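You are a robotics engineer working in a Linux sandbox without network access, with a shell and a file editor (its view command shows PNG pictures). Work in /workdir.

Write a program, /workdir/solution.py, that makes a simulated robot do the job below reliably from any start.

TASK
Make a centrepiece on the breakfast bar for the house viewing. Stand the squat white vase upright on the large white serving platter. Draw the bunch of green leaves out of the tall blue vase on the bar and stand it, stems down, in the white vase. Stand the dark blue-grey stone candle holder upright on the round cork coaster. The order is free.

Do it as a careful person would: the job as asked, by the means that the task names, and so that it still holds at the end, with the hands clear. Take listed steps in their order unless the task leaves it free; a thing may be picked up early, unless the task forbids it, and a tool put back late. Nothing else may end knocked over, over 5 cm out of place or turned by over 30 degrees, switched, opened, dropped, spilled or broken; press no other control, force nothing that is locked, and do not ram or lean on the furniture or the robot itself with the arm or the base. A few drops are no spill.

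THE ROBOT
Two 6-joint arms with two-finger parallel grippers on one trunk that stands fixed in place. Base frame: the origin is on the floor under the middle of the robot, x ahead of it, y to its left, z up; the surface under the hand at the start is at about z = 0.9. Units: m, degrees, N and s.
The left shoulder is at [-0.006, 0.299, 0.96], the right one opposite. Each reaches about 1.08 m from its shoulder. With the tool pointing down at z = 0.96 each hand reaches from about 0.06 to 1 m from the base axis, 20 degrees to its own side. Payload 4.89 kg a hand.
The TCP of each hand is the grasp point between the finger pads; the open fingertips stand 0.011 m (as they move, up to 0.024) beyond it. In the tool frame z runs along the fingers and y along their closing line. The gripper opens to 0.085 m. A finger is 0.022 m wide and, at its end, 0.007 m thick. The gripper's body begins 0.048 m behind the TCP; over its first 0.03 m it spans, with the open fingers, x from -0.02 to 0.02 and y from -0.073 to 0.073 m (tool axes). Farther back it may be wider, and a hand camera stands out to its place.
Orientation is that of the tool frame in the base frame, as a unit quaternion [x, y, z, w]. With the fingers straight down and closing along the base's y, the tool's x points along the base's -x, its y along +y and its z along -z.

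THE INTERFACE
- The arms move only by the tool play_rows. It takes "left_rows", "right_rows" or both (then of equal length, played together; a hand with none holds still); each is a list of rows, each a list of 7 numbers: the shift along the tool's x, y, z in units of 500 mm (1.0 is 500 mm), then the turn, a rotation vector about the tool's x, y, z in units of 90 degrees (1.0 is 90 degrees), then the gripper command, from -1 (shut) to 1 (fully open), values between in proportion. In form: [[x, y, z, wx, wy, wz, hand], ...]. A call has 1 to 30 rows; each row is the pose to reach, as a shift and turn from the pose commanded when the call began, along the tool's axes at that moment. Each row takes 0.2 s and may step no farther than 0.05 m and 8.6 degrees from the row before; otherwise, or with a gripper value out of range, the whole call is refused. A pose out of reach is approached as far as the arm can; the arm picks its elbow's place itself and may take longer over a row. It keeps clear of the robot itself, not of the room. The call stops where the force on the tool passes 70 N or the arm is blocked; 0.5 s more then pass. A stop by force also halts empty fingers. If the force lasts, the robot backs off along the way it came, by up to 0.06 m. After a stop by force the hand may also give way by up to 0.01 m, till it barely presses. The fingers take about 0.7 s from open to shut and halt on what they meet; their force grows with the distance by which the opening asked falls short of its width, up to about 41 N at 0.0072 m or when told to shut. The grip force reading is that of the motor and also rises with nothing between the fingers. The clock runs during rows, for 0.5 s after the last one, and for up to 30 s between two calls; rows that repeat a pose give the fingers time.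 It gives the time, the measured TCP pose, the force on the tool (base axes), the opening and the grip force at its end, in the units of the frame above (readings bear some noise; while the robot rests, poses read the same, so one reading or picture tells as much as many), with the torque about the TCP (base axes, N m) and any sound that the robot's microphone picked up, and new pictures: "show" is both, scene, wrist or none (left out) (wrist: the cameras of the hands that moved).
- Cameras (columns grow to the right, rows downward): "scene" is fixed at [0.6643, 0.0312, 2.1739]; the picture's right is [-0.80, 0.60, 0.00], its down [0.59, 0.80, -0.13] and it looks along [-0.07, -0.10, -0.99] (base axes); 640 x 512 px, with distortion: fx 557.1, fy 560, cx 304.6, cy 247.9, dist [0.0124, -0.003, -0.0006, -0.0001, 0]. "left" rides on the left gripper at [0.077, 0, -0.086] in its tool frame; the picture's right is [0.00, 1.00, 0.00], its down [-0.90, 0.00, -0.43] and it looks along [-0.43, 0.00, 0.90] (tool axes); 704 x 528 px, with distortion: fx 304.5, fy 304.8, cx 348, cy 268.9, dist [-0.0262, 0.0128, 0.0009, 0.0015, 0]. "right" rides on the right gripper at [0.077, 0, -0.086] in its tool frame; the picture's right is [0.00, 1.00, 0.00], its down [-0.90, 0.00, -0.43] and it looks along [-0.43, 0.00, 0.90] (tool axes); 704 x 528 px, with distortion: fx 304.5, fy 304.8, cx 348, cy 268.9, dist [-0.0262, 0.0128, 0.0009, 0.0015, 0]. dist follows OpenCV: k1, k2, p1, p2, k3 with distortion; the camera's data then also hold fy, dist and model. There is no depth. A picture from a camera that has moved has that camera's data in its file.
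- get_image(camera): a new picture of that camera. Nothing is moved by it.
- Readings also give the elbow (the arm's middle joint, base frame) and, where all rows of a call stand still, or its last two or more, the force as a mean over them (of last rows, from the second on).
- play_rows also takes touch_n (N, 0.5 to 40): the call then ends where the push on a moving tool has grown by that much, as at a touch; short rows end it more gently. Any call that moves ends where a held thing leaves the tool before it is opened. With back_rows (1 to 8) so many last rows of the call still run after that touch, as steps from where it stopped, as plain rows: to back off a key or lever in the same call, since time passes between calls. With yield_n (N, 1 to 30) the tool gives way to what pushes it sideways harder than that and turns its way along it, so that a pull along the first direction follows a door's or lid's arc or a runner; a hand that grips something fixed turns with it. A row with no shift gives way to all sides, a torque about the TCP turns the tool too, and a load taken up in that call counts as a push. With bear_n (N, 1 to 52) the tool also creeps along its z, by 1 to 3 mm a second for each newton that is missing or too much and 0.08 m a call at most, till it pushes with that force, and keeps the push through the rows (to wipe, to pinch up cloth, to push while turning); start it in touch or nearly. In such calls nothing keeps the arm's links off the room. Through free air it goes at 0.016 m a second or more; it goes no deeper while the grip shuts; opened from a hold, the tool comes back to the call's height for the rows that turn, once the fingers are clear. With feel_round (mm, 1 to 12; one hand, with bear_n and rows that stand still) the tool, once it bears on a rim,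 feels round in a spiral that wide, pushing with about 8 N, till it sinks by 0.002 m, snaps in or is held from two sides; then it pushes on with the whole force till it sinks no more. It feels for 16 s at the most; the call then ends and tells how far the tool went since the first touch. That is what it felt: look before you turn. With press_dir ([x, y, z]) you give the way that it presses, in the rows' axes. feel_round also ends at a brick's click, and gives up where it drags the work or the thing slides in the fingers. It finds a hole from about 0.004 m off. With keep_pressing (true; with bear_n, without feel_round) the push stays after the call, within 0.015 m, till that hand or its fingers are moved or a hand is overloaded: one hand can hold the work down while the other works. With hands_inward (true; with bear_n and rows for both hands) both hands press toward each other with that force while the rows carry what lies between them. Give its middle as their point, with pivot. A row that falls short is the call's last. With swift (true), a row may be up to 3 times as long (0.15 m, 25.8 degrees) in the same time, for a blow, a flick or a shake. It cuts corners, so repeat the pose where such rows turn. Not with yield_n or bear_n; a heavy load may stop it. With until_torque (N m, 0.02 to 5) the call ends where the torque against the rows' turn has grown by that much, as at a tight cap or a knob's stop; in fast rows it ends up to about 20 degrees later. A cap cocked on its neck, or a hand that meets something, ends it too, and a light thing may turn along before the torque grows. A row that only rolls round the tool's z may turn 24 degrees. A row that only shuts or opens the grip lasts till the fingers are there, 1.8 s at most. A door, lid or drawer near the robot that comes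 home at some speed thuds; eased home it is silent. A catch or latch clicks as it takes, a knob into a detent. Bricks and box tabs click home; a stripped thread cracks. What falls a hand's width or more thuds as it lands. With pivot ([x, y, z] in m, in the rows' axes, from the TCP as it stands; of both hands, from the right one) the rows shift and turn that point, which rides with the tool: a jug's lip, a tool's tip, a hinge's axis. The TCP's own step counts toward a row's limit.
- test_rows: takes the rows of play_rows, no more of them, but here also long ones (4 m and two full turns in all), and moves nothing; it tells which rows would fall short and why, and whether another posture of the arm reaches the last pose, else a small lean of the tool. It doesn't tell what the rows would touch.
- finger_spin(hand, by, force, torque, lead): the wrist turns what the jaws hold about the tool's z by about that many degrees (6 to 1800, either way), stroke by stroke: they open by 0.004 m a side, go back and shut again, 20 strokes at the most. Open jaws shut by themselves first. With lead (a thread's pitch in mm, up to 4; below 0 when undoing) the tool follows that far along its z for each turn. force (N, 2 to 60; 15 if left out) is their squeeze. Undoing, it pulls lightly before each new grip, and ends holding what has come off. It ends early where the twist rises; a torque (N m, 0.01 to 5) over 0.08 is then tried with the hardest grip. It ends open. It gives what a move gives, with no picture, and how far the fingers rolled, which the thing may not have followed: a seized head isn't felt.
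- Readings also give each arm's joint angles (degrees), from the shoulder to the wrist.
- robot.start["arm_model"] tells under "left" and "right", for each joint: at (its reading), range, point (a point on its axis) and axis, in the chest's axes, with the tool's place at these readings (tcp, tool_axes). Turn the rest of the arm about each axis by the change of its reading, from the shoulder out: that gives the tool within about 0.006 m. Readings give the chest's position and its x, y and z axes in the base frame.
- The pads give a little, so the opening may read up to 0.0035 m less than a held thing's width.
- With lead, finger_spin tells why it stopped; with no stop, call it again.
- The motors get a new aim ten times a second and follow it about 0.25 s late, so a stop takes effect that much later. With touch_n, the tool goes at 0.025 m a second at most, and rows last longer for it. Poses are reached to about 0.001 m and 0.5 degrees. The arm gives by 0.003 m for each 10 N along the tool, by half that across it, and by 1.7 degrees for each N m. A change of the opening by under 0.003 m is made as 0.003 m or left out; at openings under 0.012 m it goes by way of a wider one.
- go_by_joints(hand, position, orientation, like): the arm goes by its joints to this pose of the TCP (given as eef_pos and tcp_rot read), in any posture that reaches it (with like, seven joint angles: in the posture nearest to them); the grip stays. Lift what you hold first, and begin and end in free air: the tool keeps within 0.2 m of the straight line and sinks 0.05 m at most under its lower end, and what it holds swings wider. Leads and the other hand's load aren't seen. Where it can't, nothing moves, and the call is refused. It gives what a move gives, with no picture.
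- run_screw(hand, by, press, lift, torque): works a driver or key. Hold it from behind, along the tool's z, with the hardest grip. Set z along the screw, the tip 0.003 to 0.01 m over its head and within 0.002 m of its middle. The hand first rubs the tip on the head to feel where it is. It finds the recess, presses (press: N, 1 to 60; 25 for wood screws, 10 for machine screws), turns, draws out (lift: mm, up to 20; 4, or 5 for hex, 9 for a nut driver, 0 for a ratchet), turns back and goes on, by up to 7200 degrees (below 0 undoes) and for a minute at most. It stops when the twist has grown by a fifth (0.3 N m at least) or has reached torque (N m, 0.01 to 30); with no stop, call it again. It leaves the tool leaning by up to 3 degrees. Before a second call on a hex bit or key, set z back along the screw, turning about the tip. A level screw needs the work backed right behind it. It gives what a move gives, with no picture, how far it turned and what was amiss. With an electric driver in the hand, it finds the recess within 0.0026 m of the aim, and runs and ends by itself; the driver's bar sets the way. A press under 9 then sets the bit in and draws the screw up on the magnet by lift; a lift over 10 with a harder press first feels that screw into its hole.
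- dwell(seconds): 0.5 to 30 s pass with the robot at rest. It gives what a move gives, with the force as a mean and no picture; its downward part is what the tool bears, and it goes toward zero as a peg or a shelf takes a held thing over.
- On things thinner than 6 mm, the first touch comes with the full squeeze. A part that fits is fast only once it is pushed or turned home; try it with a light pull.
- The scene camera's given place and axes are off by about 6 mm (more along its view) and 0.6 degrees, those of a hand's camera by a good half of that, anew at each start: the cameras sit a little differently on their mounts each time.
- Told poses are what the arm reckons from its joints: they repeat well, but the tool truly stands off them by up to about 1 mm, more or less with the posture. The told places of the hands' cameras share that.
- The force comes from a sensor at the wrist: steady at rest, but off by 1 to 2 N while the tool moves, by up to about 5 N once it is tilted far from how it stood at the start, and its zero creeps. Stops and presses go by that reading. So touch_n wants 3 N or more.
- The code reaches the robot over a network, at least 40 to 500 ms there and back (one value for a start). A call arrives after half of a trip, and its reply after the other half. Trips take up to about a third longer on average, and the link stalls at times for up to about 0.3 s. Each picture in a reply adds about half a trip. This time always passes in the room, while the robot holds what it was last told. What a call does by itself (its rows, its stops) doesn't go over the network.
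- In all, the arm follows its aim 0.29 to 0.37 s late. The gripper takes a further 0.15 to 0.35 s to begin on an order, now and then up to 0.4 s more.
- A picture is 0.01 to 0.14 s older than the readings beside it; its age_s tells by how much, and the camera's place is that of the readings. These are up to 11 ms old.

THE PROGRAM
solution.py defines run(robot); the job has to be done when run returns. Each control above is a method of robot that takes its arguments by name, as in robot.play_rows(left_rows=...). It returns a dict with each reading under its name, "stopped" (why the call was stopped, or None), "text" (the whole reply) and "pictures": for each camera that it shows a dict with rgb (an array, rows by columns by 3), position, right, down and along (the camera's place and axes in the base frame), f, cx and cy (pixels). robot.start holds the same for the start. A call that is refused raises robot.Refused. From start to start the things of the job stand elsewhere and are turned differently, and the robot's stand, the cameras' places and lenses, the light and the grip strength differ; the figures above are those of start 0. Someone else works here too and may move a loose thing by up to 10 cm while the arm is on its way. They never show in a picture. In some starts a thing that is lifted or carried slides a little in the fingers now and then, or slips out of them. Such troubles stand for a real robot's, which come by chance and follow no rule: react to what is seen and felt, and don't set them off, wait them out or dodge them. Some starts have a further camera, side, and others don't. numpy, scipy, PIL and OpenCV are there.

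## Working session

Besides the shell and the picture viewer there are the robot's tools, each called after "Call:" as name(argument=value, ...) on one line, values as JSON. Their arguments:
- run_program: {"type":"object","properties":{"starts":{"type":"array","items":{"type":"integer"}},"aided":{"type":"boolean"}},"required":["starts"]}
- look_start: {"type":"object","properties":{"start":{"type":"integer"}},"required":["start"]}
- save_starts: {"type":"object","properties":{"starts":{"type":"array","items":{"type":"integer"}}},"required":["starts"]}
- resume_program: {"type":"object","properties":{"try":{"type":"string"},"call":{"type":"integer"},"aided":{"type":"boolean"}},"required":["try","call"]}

Start 0 reads:
time_s: 0.0
left_eef_pos: [0.3762, 0.0925, 1.2891]
left_tcp_rot: [0.003, 1.0, -0.001, 0.001]
left_ft_force: [0.0, 0.0, 0.0]
left_torque: [0.0, 0.0, 0.0]
left_width: 0.0851
left_grip_force: 0.1
left_joint angles: [28.9, -3.9, 0.0, 72.0, 68.2, 89.9, 28.6]
left_elbow: [0.0312, 0.4278, 1.3839]
right_eef_pos: [0.3411, -0.1849, 1.3088]
right_tcp_rot: [-0.001, 1.0, 0.0, 0.001]
right_ft_force: [0.0, 0.0, 0.0]
right_torque: [0.0, 0.0, 0.0]
right_width: 0.0851
right_grip_force: 0.1
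right_joint angles: [18.5, -14.7, 0.0, 77.4, 62.9, 90.0, 18.4]
right_elbow: [-0.0441, -0.4481, 1.3711]
chest position: [-0.0, 0.0, 0.9599]
chest axes: [[1.0, -0.0002, 0.0], [0.0002, 1.0, 0.0], [0.0, 0.0, 1.0]]
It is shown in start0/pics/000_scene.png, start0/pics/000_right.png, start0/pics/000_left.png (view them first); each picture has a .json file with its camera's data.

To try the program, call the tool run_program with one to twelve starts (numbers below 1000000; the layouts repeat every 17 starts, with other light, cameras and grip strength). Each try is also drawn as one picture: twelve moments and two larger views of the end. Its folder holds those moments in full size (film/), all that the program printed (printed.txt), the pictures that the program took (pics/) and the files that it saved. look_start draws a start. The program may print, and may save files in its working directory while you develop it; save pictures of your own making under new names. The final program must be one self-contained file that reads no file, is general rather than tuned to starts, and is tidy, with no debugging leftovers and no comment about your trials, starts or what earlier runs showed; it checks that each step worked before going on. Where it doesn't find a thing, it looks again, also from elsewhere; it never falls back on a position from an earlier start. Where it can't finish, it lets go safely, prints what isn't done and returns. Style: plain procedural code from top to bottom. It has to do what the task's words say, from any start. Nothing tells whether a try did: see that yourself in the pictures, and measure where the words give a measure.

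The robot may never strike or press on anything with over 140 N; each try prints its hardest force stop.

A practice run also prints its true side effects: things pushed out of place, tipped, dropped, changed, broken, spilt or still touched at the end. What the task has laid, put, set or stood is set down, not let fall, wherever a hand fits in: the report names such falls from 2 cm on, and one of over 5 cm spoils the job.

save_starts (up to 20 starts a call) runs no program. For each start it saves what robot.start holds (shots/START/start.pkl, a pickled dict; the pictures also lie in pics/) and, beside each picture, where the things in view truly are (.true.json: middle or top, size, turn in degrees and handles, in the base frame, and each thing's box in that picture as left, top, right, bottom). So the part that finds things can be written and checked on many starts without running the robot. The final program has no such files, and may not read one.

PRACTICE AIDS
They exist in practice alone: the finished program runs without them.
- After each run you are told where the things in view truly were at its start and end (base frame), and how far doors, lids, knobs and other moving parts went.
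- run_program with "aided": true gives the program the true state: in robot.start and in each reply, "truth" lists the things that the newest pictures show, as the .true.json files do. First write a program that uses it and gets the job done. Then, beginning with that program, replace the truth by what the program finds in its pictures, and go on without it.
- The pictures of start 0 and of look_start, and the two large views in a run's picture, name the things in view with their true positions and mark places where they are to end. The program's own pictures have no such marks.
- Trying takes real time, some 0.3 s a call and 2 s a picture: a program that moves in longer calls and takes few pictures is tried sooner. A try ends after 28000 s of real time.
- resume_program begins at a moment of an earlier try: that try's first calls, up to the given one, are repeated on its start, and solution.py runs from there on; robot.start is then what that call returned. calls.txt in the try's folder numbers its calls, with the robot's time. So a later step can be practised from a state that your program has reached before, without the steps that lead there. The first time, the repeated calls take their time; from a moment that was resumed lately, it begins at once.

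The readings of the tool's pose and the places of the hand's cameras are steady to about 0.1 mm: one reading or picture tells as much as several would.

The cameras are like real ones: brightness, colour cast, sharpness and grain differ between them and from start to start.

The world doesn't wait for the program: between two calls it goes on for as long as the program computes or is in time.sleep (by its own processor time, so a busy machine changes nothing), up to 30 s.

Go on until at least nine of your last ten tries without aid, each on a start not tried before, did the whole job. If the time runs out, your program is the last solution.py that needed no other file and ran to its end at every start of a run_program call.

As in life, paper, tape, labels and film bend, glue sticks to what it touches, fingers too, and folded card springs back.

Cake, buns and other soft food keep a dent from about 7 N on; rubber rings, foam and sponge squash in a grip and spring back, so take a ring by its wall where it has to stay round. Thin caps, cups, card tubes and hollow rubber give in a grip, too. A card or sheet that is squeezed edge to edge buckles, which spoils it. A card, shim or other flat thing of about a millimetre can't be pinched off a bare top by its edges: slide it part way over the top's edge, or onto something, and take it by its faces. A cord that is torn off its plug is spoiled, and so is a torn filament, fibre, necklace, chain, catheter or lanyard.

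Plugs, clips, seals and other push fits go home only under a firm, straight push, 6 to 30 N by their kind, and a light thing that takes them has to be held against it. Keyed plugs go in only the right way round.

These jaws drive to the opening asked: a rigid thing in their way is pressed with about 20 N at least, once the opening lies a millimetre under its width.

```bash
cd /workdir && ls -laR . | head -50 && cat start0/pics/*.json && nproc && free -g && python3 -c "import sys, numpy, scipy, cv2, PIL; print(sys.version, numpy.__version__, scipy.__version__, cv2.__version__, PIL.__version__)"; pip list 2>/dev/null
```

```text
.:
total 16
drwxr-xr-x  4 agent agent 4096 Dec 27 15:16 .
drwxr-xr-x 22 root  root  4096 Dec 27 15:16 ..
drwxr-xr-x  2 agent agent 4096 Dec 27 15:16 pics
drwxr-xr-x  3 agent agent 4096 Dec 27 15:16 start0

./pics:
total 8
drwxr-xr-x 2 agent agent 4096 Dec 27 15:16 .
drwxr-xr-x 4 agent agent 4096 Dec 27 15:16 ..

./start0:
total 12
drwxr-xr-x 3 agent agent 4096 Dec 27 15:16 .
drwxr-xr-x 4 agent agent 4096 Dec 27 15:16 ..
drwxr-xr-x 2 agent agent 4096 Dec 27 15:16 pics

./start0/pics:
total 1368
drwxr-xr-x 2 agent agent   4096 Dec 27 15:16 .
drwxr-xr-x 3 agent agent   4096 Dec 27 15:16 ..
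-rw-r--r-- 1 agent agent    273 Jan  1  1970 000_left.json
-rw-r--r-- 1 agent agent 541852 Jan  1  1970 000_left.png
-rw-r--r-- 1 agent agent    274 Jan  1  1970 000_right.json
-rw-r--r-- 1 agent agent 423319 Jan  1  1970 000_right.png
-rw-r--r-- 1 agent agent    277 Jan  1  1970 000_scene.json
-rw-r--r-- 1 agent agent 407642 Jan  1  1970 000_scene.png
{"position": [0.2991, 0.0924, 1.3747], "right": [0.005, 1.0, -0.0022], "down": [0.9013, -0.0035, 0.4331], "along": [0.433, -0.0041, -0.9013], "f": 304.5, "cx": 348.0, "cy": 268.9, "fy": 304.8, "dist": [-0.0262, 0.0128, 0.0009, 0.0015, 0], "model": "radial", "age_s": 0.051}{"position": [0.2634, -0.1842, 1.3949], "right": [-0.0016, 1.0, 0.0003], "down": [0.9013, 0.0014, 0.4333], "along": [0.4333, 0.0009, -0.9013], "f": 304.5, "cx": 348.0, "cy": 268.9, "fy": 304.8, "dist": [-0.0262, 0.0128, 0.0009, 0.0015, 0], "model": "radial", "age_s": 0.052}{"position": [0.6643, 0.0312, 2.1739], "right": [-0.8026, 0.5965, 0.0], "down": [0.5918, 0.7963, -0.1251], "along": [-0.0746, -0.1004, -0.9921], "f": 557.1, "cx": 304.6, "cy": 247.9, "fy": 560.0, "dist": [0.0124, -0.003, -0.0006, -0.0001, 0], "model": "radial", "age_s": 0.124}2
               total        used        free      shared  buff/cache   available
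Mem:               3           0           3           0           0           3
Swap:              0           0           0
3.13.15 (main, Aug  5 2026, 12:25:43) [GCC 15.3.0] 2.3.5 1.16.1 4.12.0 12.3.0
```

View /workdir/start0/pics/000_scene.png

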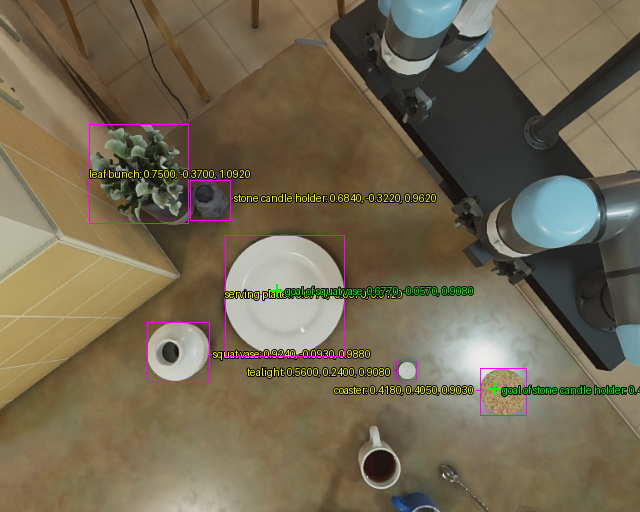

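View /workdir/start0/pics/000_right.png

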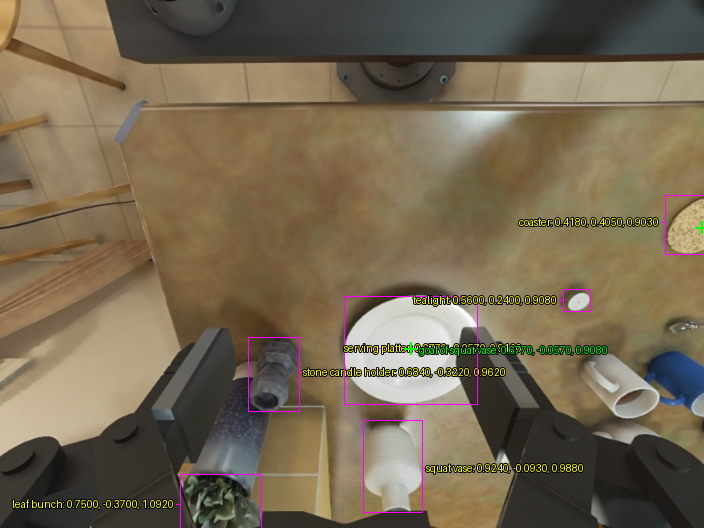

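View /workdir/start0/pics/000_left.png

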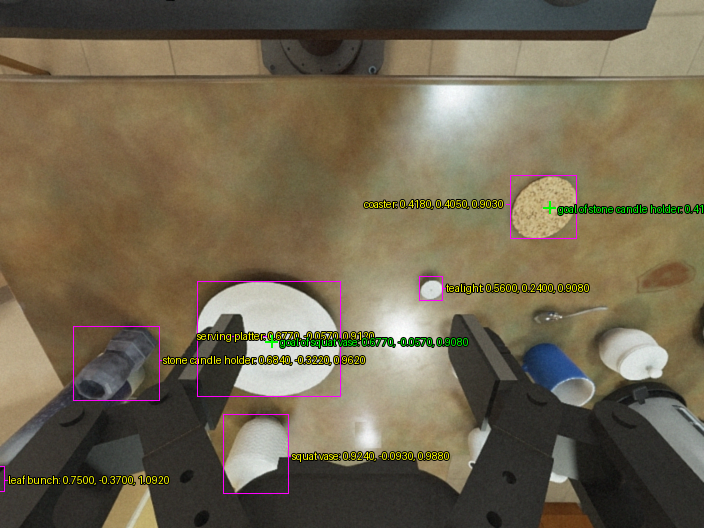

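Call:
save_starts(starts=[0,1,2,3,4,5,6,7,8,9,10,11,12,13,14,15,16])

```text
shots/0: start.pkl, pics/000_scene.true.json, pics/000_right.true.json, pics/000_left.true.json
shots/1: start.pkl, pics/000_scene.true.json, pics/000_right.true.json, pics/000_left.true.json
shots/2: start.pkl, pics/000_scene.true.json, pics/000_right.true.json, pics/000_left.true.json
shots/3: start.pkl, pics/000_scene.true.json, pics/000_right.true.json, pics/000_left.true.json
shots/4: start.pkl, pics/000_scene.true.json, pics/000_right.true.json, pics/000_left.true.json
shots/5: start.pkl, pics/000_scene.true.json, pics/000_right.true.json, pics/000_left.true.json
shots/6: start.pkl, pics/000_scene.true.json, pics/000_right.true.json, pics/000_left.true.json
shots/7: start.pkl, pics/000_scene.true.json, pics/000_right.true.json, pics/000_left.true.json
shots/8: start.pkl, pics/000_scene.true.json, pics/000_right.true.json, pics/000_left.true.json
shots/9: start.pkl, pics/000_scene.true.json, pics/000_right.true.json, pics/000_left.true.json
shots/10: start.pkl, pics/000_scene.true.json, pics/000_right.true.json, pics/000_left.true.json
shots/11: start.pkl, pics/000_scene.true.json, pics/000_right.true.json, pics/000_left.true.json
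shots/12: start.pkl, pics/000_scene.true.json, pics/000_right.true.json, pics/000_left.true.json
shots/13: start.pkl, pics/000_scene.true.json, pics/000_right.true.json, pics/000_left.true.json
shots/14: start.pkl, pics/000_scene.true.json, pics/000_right.true.json, pics/000_left.true.json
shots/15: start.pkl, pics/000_scene.true.json, pics/000_right.true.json, pics/000_left.true.json
shots/16: start.pkl, pics/000_scene.true.json, pics/000_right.true.json, pics/000_left.true.json
```

```bash
cd /workdir && ls -R shots/0 shots/1; ls shots/*/pics | grep side; cat shots/0/pics/000_scene.true.json; echo; python3 -c "
import pickle, numpy as np
d=pickle.load(open('shots/0/start.pkl','rb'))
for k,v in d.items():
    if k=='pictures':
        for c,p in v.items():
            print(c,{kk:(vv if kk!='rgb' else vv.shape) for kk,vv in p.items()})
    else: print(k,repr(v))
"
```

```text
shots/0:
pics
start.pkl

shots/0/pics:
000_left.json
000_left.png
000_left.true.json
000_right.json
000_right.png
000_right.true.json
000_scene.json
000_scene.png
000_scene.true.json

shots/1:
pics
start.pkl

shots/1/pics:
000_left.json
000_left.png
000_left.true.json
000_right.json
000_right.png
000_right.true.json
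000_scene.json
000_scene.png
000_scene.true.json
{"time_s": 0.0, "things": [{"name": "stone candle holder", "centre": [0.684, -0.322, 0.962], "size": [0.068, 0.077, 0.124], "yaw": -68.0, "tilt": 0, "foot_top_z": [0.9, 1.024], "box": [190, 180, 230, 220]}, {"name": "coaster", "centre": [0.418, 0.405, 0.903], "size": [0.1, 0.1, 0.006], "yaw": -119.0, "tilt": 0, "foot_top_z": [0.9, 0.906], "box": [480, 368, 526, 415]}, {"name": "squat vase", "centre": [0.924, -0.093, 0.988], "size": [0.117, 0.114, 0.176], "yaw": 112.0, "tilt": 0, "foot_top_z": [0.9, 1.076], "box": [147, 322, 209, 381]}, {"name": "serving platter", "centre": [0.677, -0.057, 0.912], "size": [0.27, 0.27, 0.024], "yaw": -94.0, "tilt": 0, "foot_top_z": [0.9, 0.924], "box": [225, 235, 344, 356]}, {"name": "leaf bunch", "centre": [0.75, -0.37, 1.092], "size": [0.205, 0.153, 0.368], "yaw": -90.0, "tilt": 1, "foot_top_z": [0.906, 1.278], "box": [89, 124, 188, 223]}, {"name": "tealight", "centre": [0.56, 0.24, 0.908], "size": [0.038, 0.038, 0.017], "yaw": -90.0, "tilt": 0, "foot_top_z": [0.9, 0.917], "box": [397, 361, 416, 379]}]}
stopped None
text 'time_s: 0.0\nleft_eef_pos: [0.3762, 0.0925, 1.2891]\nleft_tcp_rot: [0.003, 1.0, -0.001, 0.001]\nleft_ft_force: [0.0, 0.0, 0.0]\nleft_torque: [0.0, 0.0, 0.0]\nleft_width: 0.0851\nleft_grip_force: 0.1\nleft_joint angles: [28.9, -3.9, 0.0, 72.0, 68.2, 89.9, 28.6]\nleft_elbow: [0.0312, 0.4278, 1.3839]\nright_eef_pos: [0.3411, -0.1849, 1.3088]\nright_tcp_rot: [-0.001, 1.0, 0.0, 0.001]\nright_ft_force: [0.0, 0.0, 0.0]\nright_torque: [0.0, 0.0, 0.0]\nright_width: 0.0851\nright_grip_force: 0.1\nright_joint angles: [18.5, -14.7, 0.0, 77.4, 62.9, 90.0, 18.4]\nright_elbow: [-0.0441, -0.4481, 1.3711]\nchest position: [-0.0, 0.0, 0.9599]\nchest axes: [[1.0, -0.0002, 0.0], [0.0002, 1.0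, 0.0], [0.0, 0.0, 1.0]]'
time_s 0.0
left_eef_pos [0.3762, 0.0925, 1.2891]
left_tcp_rot [0.003, 1.0, -0.001, 0.001]
left_ft_force [0.0, 0.0, 0.0]
left_torque [0.0, 0.0, 0.0]
left_width 0.0851
left_grip_force 0.1
left_joint angles [28.9, -3.9, 0.0, 72.0, 68.2, 89.9, 28.6]
left_elbow [0.0312, 0.4278, 1.3839]
right_eef_pos [0.3411, -0.1849, 1.3088]
right_tcp_rot [-0.001, 1.0, 0.0, 0.001]
right_ft_force [0.0, 0.0, 0.0]
right_torque [0.0, 0.0, 0.0]
right_width 0.0851
right_grip_force 0.1
right_joint angles [18.5, -14.7, 0.0, 77.4, 62.9, 90.0, 18.4]
right_elbow [-0.0441, -0.4481, 1.3711]
chest position [-0.0, 0.0, 0.9599]
chest axes [[1.0, -0.0002, 0.0], [0.0002, 1.0, 0.0], [0.0, 0.0, 1.0]]
scene {'position': array([0.6643, 0.0312, 2.1739]), 'right': array([-0.8026,  0.5965,  0.    ]), 'down': array([ 0.5918,  0.7963, -0.1251]), 'along': array([-0.0746, -0.1004, -0.9921]), 'f': 557.1, 'cx': 304.6, 'cy': 247.9, 'fy': 560.0, 'dist': array([ 0.0124, -0.003 , -0.0006, -0.0001,  0.    ]), 'model': 'radial', 'age_s': 0.124, 'rgb': (512, 640, 3)}
right {'position': array([ 0.2634, -0.1842,  1.3949]), 'right': array([-1.6e-03,  1.0e+00,  3.0e-04]), 'down': array([0.9013, 0.0014, 0.4333]), 'along': array([ 4.333e-01,  9.000e-04, -9.013e-01]), 'f': 304.5, 'cx': 348.0, 'cy': 268.9, 'fy': 304.8, 'dist': array([-0.0262,  0.0128,  0.0009,  0.0015,  0.    ]), 'model': 'radial', 'age_s': 0.052, 'rgb': (528, 704, 3)}
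left {'position': array([0.2991, 0.0924, 1.3747]), 'right': array([ 0.005 ,  1.    , -0.0022]), 'down': array([ 0.9013, -0.0035,  0.4331]), 'along': array([ 0.433 , -0.0041, -0.9013]), 'f': 304.5, 'cx': 348.0, 'cy': 268.9, 'fy': 304.8, 'dist': array([-0.0262,  0.0128,  0.0009,  0.0015,  0.    ]), 'model': 'radial', 'age_s': 0.051, 'rgb': (528, 704, 3)}
arm_model {'left': {'at': [28.86, -3.94, 0.0, 71.96, 68.17, 89.95, 28.59], 'range': [[-170.0, 170.0], [-95.0, 112.0], [0.0, 0.0], [2.0, 164.0], [-66.0, 273.0], [-170.0, 170.0], [-175.0, 175.0]], 'point': [[0.06, 0.42, 0.0], [-0.0066, 0.2991, 0.0], [-0.0066, 0.2991, 0.0], [0.031, 0.428, 0.424], [0.3494, 0.2525, 0.5708], [0.2881, 0.1413, 0.5708], [0.3759, 0.0928, 0.471]], 'axis': [[0.0, 0.0, -1.0], [0.4826, 0.8758, 0.0], [0.0, 0.0, 0.0], [0.4826, 0.8758, 0.0], [-0.4826, -0.8758, 0.0], [0.8758, -0.4826, 0.0027], [-0.0019, 0.0021, 1.0]], 'slides': [False, False, False, False, False, False, False], 'tcp': [0.3761, 0.0925, 0.329], 'tool_axes': [[-1.0, 0.0046, -0.0019], [0.0046, 1.0, -0.0021], [0.0019, -0.0021, -1.0]]}, 'right': {'at': [18.51, -14.67, 0.0, 77.41, 62.85, 90.04, 18.4], 'range': [[-170.0, 170.0], [-95.0, 112.0], [0.0, 0.0], [2.0, 164.0], [-66.0, 273.0], [-170.0, 170.0], [-175.0, 175.0]], 'point': [[0.06, -0.42, 0.0], [0.0162, -0.2891, 0.0], [0.0162, -0.2891, 0.0], [-0.0443, -0.4475, 0.4111], [0.2861, -0.3369, 0.5907], [0.2458, -0.2165, 0.5907], [0.3409, -0.1848, 0.4909]], 'axis': [[0.0, 0.0, 1.0], [-0.3174, 0.9483, 0.0], [0.0, 0.0, 0.0], [-0.3174, 0.9483, 0.0], [0.3174, -0.9483, 0.0], [-0.9483, -0.3174, -0.002], [0.0021, 0.0, -1.0]], 'slides': [False, False, False, False, False, False, False], 'tcp': [0.3412, -0.1848, 0.3489], 'tool_axes': [[-1.0, -0.0018, -0.0021], [-0.0018, 1.0, 0.0], [0.0021, 0.0, -1.0]]}}
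```

```bash
cd /workdir && mkdir -p dev && cat > dev/tab.py <<'E'
import json,glob,pickle,sys
import numpy as np, cv2
S=[int(a) for a in sys.argv[1:]] or range(17)
for s in S:
    th={}
    for c in ['scene','left','right']:
        for t in json.load(open(f'shots/{s}/pics/000_{c}.true.json'))['things']:
            th[t['name']]=t
    d=pickle.load(open(f'shots/{s}/start.pkl','rb'))
    print(s,'cam',d['pictures']['scene']['position'],d['pictures']['scene']['along'],list(d['pictures']),d['left_eef_pos'],d['right_eef_pos'])
    for n in sorted(th):
        t=th[n]; print('   ',n.ljust(20),t['centre'],t['size'],t['yaw'],t['tilt'],t['foot_top_z'])
E
python3 dev/tab.py
python3 - <<'E'
import cv2,numpy as np
for k in range(3):
    ims=[cv2.imread(f'/workdir/shots/{s}/pics/000_scene.png') for s in range(k*6,min(17,k*6+6))]
    while len(ims)<6: ims.append(np.zeros_like(ims[0]))
    cv2.imwrite(f'/workdir/dev/m{k}.png',np.vstack([np.hstack(ims[:3]),np.hstack(ims[3:])]))
E
```

```text
0 cam [0.6643 0.0312 2.1739] [-0.0746 -0.1004 -0.9921] ['scene', 'right', 'left'] [0.3762, 0.0925, 1.2891] [0.3411, -0.1849, 1.3088]
    coaster              [0.418, 0.405, 0.903] [0.1, 0.1, 0.006] -119.0 0 [0.9, 0.906]
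    leaf bunch           [0.75, -0.37, 1.092] [0.205, 0.153, 0.368] -90.0 1 [0.906, 1.278]
    serving platter      [0.677, -0.057, 0.912] [0.27, 0.27, 0.024] -94.0 0 [0.9, 0.924]
    squat vase           [0.924, -0.093, 0.988] [0.117, 0.114, 0.176] 112.0 0 [0.9, 1.076]
    stone candle holder  [0.684, -0.322, 0.962] [0.068, 0.077, 0.124] -68.0 0 [0.9, 1.024]
    tealight             [0.56, 0.24, 0.908] [0.038, 0.038, 0.017] -90.0 0 [0.9, 0.917]
1 cam [ 0.7634 -0.0984  2.1446] [-0.2121  0.0989 -0.9722] ['scene', 'right', 'left'] [0.3614, 0.1412, 1.3493] [0.4172, -0.2262, 1.2885]
    coaster              [0.392, 0.504, 0.903] [0.1, 0.1, 0.006] 117.0 0 [0.9, 0.906]
    leaf bunch           [0.75, -0.32, 1.092] [0.205, 0.153, 0.368] -90.0 1 [0.906, 1.278]
    serving platter      [0.377, 0.021, 0.912] [0.27, 0.27, 0.024] -65.0 0 [0.9, 0.924]
    squat vase           [0.65, -0.015, 0.988] [0.117, 0.114, 0.176] -15.0 0 [0.9, 1.076]
    stone candle holder  [0.684, -0.272, 0.962] [0.068, 0.077, 0.124] -68.0 0 [0.9, 1.024]Traceback (most recent call last):
  File "/workdir/dev/tab.py", line 12, in <module>
    t=th[n]; print('   ',n.ljust(20),t['centre'],t['size'],t['yaw'],t['tilt'],t['foot_top_z'])
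                                     ~^^^^^^^^^^
KeyError: 'centre'
```

View /workdir/dev/m0.png

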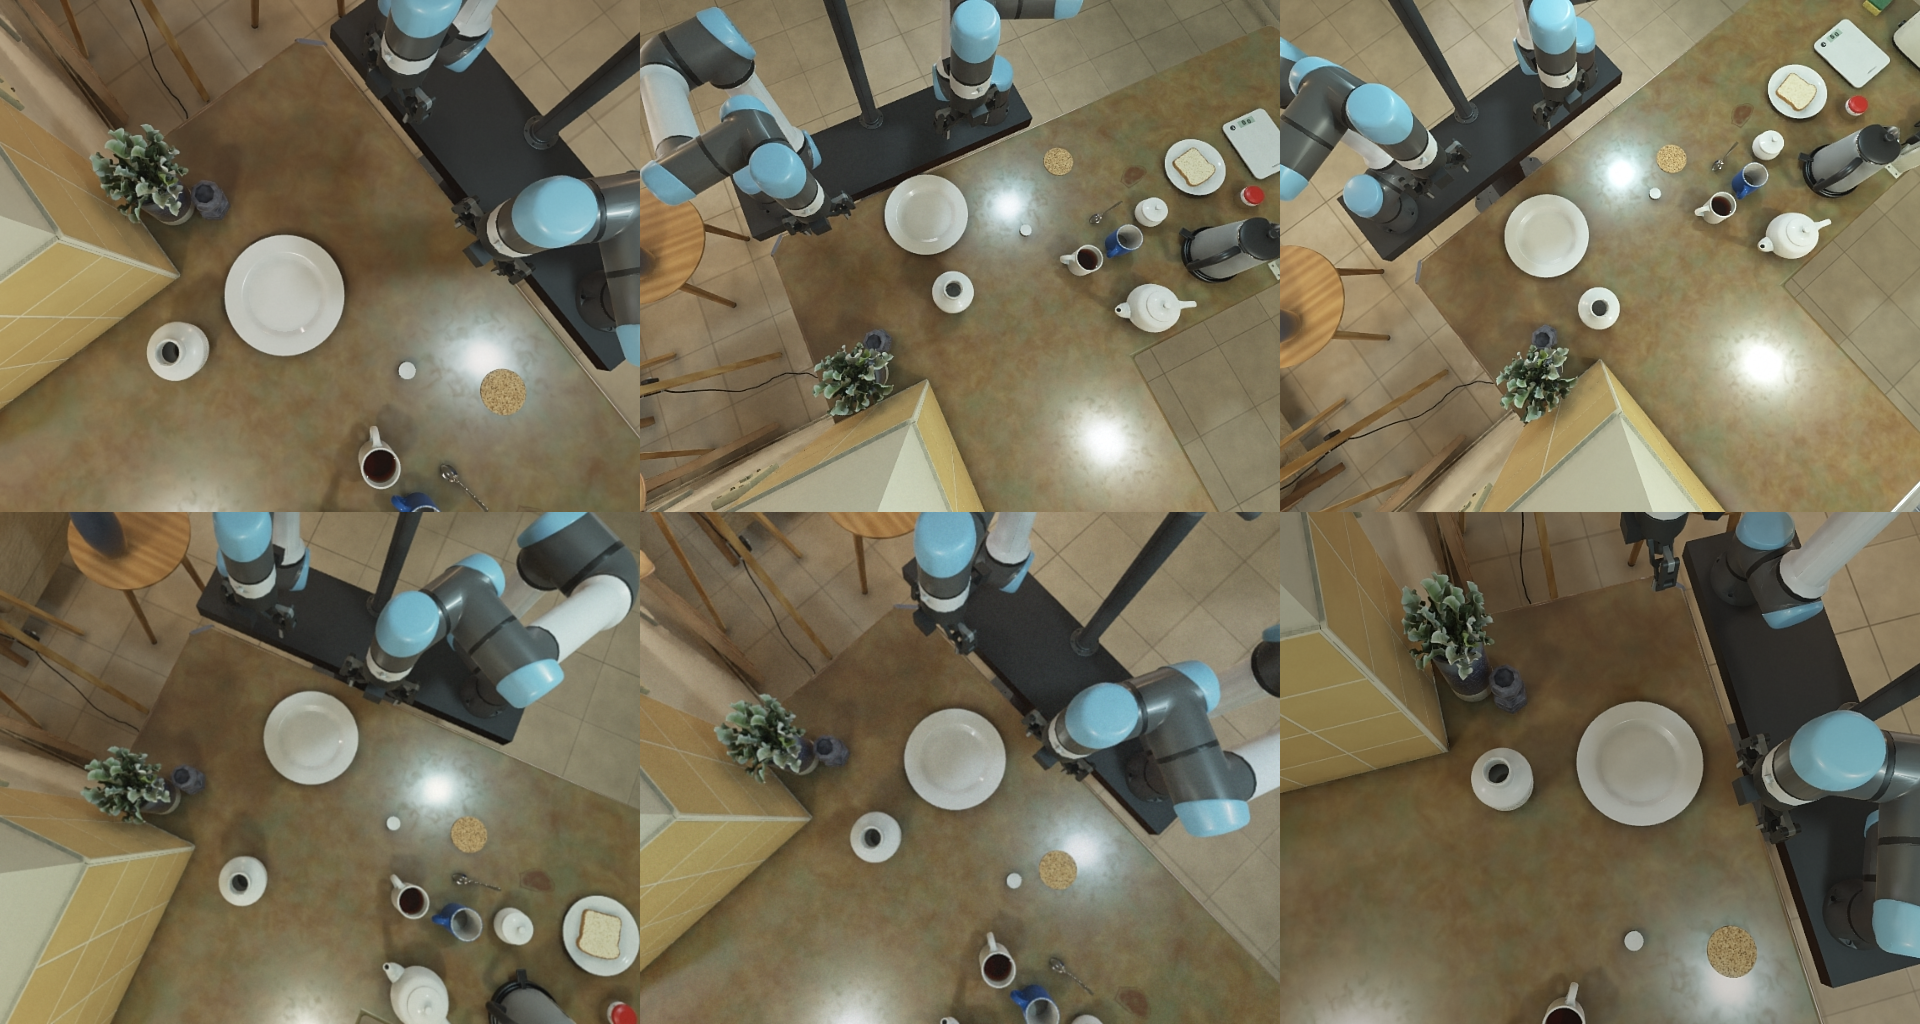

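```bash
cd /workdir && cat shots/1/pics/000_right.true.json; echo; cat > dev/tab.py <<'E'
import json,glob,pickle,sys
import numpy as np, cv2
S=[int(a) for a in sys.argv[1:]] or range(17)
for s in S:
    th={}
    for c in ['scene','left','right']:
        for t in json.load(open(f'shots/{s}/pics/000_{c}.true.json'))['things']:
            if 'centre' in t or t['name'] not in th: th[t['name']]=t
    d=pickle.load(open(f'shots/{s}/start.pkl','rb'))
    print(s,'cam',d['pictures']['scene']['position'],d['pictures']['scene']['f'],len(d['pictures']),d['left_eef_pos'],d['right_eef_pos'])
    print('    '+' | '.join(f"{n[:9]} {th[n].get('centre',th[n].get('top'))} {th[n].get('yaw')}" for n in sorted(th)))
E
python3 dev/tab.py
```

```text
{"time_s": 0.0, "things": [{"name": "stone candle holder", "centre": [0.684, -0.272, 0.962], "size": [0.068, 0.077, 0.124], "yaw": -68.0, "tilt": 0, "foot_top_z": [0.9, 1.024], "box": [300, 309, 346, 385]}, {"name": "coaster", "centre": [0.392, 0.504, 0.903], "size": [0.1, 0.1, 0.006], "yaw": 117.0, "tilt": 0, "foot_top_z": [0.9, 0.906]}, {"name": "squat vase", "centre": [0.65, -0.015, 0.988], "size": [0.117, 0.114, 0.176], "yaw": -15.0, "tilt": 0, "foot_top_z": [0.9, 1.076], "box": [439, 292, 530, 377]}, {"name": "serving platter", "centre": [0.377, 0.021, 0.912], "size": [0.27, 0.27, 0.024], "yaw": -65.0, "tilt": 0, "foot_top_z": [0.9, 0.924], "box": [428, 35, 628, 244]}, {"name": "leaf bunch", "centre": [0.75, -0.32, 1.092], "size": [0.205, 0.153, 0.368], "yaw": -90.0, "tilt": 1, "foot_top_z": [0.906, 1.278], "box": [215, 448, 312, 521]}, {"name": "white vase", "top": [0.65, -0.015, 0.906], "size": [0.042, 0.042], "yaw": -15.0}]}
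0 cam [0.6643 0.0312 2.1739] 557.1 3 [0.3762, 0.0925, 1.2891] [0.3411, -0.1849, 1.3088]
    coaster [0.418, 0.405, 0.903] -119.0 | leaf bunc [0.75, -0.37, 1.092] -90.0 | serving p [0.677, -0.057, 0.912] -94.0 | squat vas [0.924, -0.093, 0.988] 112.0 | stone can [0.684, -0.322, 0.962] -68.0 | tealight [0.56, 0.24, 0.908] -90.0
1 cam [ 0.7634 -0.0984  2.1446] 396.6 3 [0.3614, 0.1412, 1.3493] [0.4172, -0.2262, 1.2885]
    coaster [0.392, 0.504, 0.903] 117.0 | leaf bunc [0.75, -0.32, 1.092] -90.0 | serving p [0.377, 0.021, 0.912] -65.0 | squat vas [0.65, -0.015, 0.988] -15.0 | stone can [0.684, -0.272, 0.962] -68.0 | white vas [0.65, -0.015, 0.906] -15.0
2 cam [ 0.7523 -0.1433  2.1088] 378.2 3 [0.3688, 0.1205, 1.2887] [0.3431, -0.1817, 1.316]
    coaster [0.555, 0.416, 0.903] 24.0 | leaf bunc [0.8, -0.32, 1.092] -90.0 | serving p [0.49, -0.07, 0.912] -156.0 | squat vas [0.771, -0.095, 0.988] -40.0 | stone can [0.734, -0.272, 0.962] -68.0 | white vas [0.771, -0.095, 0.906] -40.0
3 cam [0.6831 0.0748 2.1454] 438.3 3 [0.3782, 0.0868, 1.3194] [0.3492, -0.1692, 1.3387]
    coaster [0.501, 0.495, 0.903] 59.0 | leaf bunc [0.75, -0.32, 1.092] -90.0 | serving p [0.433, -0.018, 0.912] -100.0 | squat vas [0.857, -0.018, 0.988] -173.0 | stone can [0.684, -0.272, 0.962] -68.0
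4 cam [0.5991 0.1    2.1086] 451.6 3 [0.3615, 0.1411, 1.2886] [0.3568, -0.1515, 1.3135]
    coaster [0.456, 0.4, 0.903] 122.0 | leaf bunc [0.75, -0.27, 1.092] -90.0 | serving p [0.458, 0.005, 0.912] 82.0 | squat vas [0.738, 0.022, 0.988] 67.0 | stone can [0.684, -0.222, 0.962] -68.0
5 cam [0.6374 0.2151 2.1095] 572.0 3 [0.3591, 0.1481, 1.2893] [0.4015, -0.252, 1.2885]
    coaster [0.374, 0.41, 0.903] 97.0 | leaf bunc [0.75, -0.27, 1.092] -90.0 | serving p [0.451, -0.007, 0.912] 73.0 | squat vas [0.735, -0.028, 0.988] 19.0 | stone can [0.684, -0.222, 0.962] -68.0
6 cam [0.6878 0.1788 2.0576] 484.6 3 [0.3798, 0.0786, 1.2894] [0.4146, -0.2302, 1.2886]
    coaster [0.498, 0.292, 0.903] 25.0 | leaf bunc [0.8, -0.32, 1.092] -90.0 | serving p [0.608, -0.055, 0.912] 93.0 | squat vas [0.917, 0.017, 0.988] -59.0 | stone can [0.734, -0.272, 0.962] -68.0
7 cam [0.663  0.1589 2.1688] 421.7 3 [0.3694, 0.1196, 1.2887] [0.3455, -0.177, 1.2884]
    coaster [0.444, 0.603, 0.903] -116.0 | leaf bunc [0.75, -0.27, 1.092] -90.0 | serving p [0.497, 0.078, 0.912] 90.0 | squat vas [0.849, -0.033, 0.988] 58.0 | stone can [0.684, -0.222, 0.962] -68.0
8 cam [0.6189 0.1345 2.188 ] 429.0 3 [0.3537, 0.1598, 1.3093] [0.3624, -0.1385, 1.2887]
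    coaster [0.462, 0.624, 0.903] 105.0 | leaf bunc [0.75, -0.27, 1.092] -90.0 | serving p [0.708, 0.152, 0.912] -171.0 | squat vas [0.768, -0.14, 0.988] -90.0 | stone can [0.684, -0.222, 0.962] -68.0
9 cam [0.7249 0.0729 2.052 ] 591.1 3 [0.3644, 0.1334, 1.2888] [0.3839, -0.2786, 1.2885]
    coaster [0.631, 0.188, 0.903] 18.0 | leaf bunc [0.8, -0.32, 1.092] -90.0 | serving p [0.413, 0.126, 0.912] 89.0 | squat vas [0.766, -0.033, 0.988] 18.0 | stone can [0.734, -0.272, 0.962] -68.0 | white vas [0.766, -0.033, 0.906] 18.0
10 cam [0.7961 0.1821 2.1451] 451.2 3 [0.3639, 0.1347, 1.3225] [0.3503, -0.1667, 1.3247]
    coaster [0.45, 0.553, 0.903] 64.0 | leaf bunc [0.75, -0.27, 1.092] -90.0 | serving p [0.375, 0.146, 0.912] -100.0 | squat vas [0.658, 0.044, 0.988] -99.0 | stone can [0.684, -0.222, 0.962] -68.0
11 cam [0.6674 0.0403 2.1418] 533.8 3 [0.3795, 0.0813, 1.2886] [0.3322, -0.2011, 1.3529]
    coaster [0.414, 0.388, 0.903] 122.0 | leaf bunc [0.75, -0.37, 1.092] -90.0 | serving p [0.699, 0.03, 0.912] -169.0 | squat vas [0.768, -0.24, 0.988] -90.0 | stone can [0.684, -0.322, 0.962] -68.0 | tealight [0.56, 0.24, 0.908] -90.0
12 cam [ 0.7562 -0.036   2.1582] 504.8 3 [0.3782, 0.0903, 1.289] [0.3283, -0.2065, 1.3577]
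    coaster [0.443, 0.483, 0.903] -94.0 | leaf bunc [0.75, -0.37, 1.092] -90.0 | serving p [0.59, 0.022, 0.912] 71.0 | squat vas [0.768, -0.24, 0.988] -90.0 | stone can [0.684, -0.322, 0.962] -68.0 | tealight [0.56, 0.24, 0.908] -90.0
13 cam [ 0.6642 -0.0416  2.0966] 512.1 3 [0.3702, 0.1173, 1.2888] [0.3459, -0.1757, 1.3435]
    coaster [0.518, 0.341, 0.903] 97.0 | leaf bunc [0.8, -0.32, 1.092] -90.0 | serving p [0.448, -0.101, 0.912] 23.0 | squat vas [0.888, -0.084, 0.988] -5.0 | stone can [0.734, -0.272, 0.962] -68.0
14 cam [ 0.8732 -0.0511  2.1361] 450.9 3 [0.3691, 0.1198, 1.2885] [0.404, -0.2485, 1.2883]
    coaster [0.519, 0.559, 0.903] 57.0 | leaf bunc [0.8, -0.32, 1.092] -90.0 | serving p [0.427, 0.043, 0.912] 113.0 | squat vas [0.937, -0.103, 0.988] -113.0 | stone can [0.734, -0.272, 0.962] -68.0 | white vas [0.937, -0.103, 0.906] -113.0
15 cam [0.8738 0.1195 2.1461] 470.3 3 [0.3791, 0.0838, 1.3205] [0.4087, -0.2392, 1.2879]
    coaster [0.43, 0.452, 0.903] 18.0 | leaf bunc [0.75, -0.32, 1.092] -90.0 | serving p [0.438, -0.044, 0.912] -157.0 | squat vas [0.954, -0.115, 0.988] 133.0 | stone can [0.684, -0.272, 0.962] -68.0
16 cam [ 0.9078 -0.089   2.0866] 570.5 3 [0.3793, 0.083, 1.2886] [0.3367, -0.1927, 1.3433]
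    coaster [0.46, 0.44, 0.903] -151.0 | leaf bunc [0.75, -0.37, 1.092] -90.0 | serving p [0.454, 0.01, 0.912] -96.0 | squat vas [0.779, -0.162, 0.988] -173.0 | stone can [0.684, -0.322, 0.962] -68.0 | tealight [0.56, 0.24, 0.908] -90.0 | white vas [0.779, -0.162, 0.906] -173.0
```

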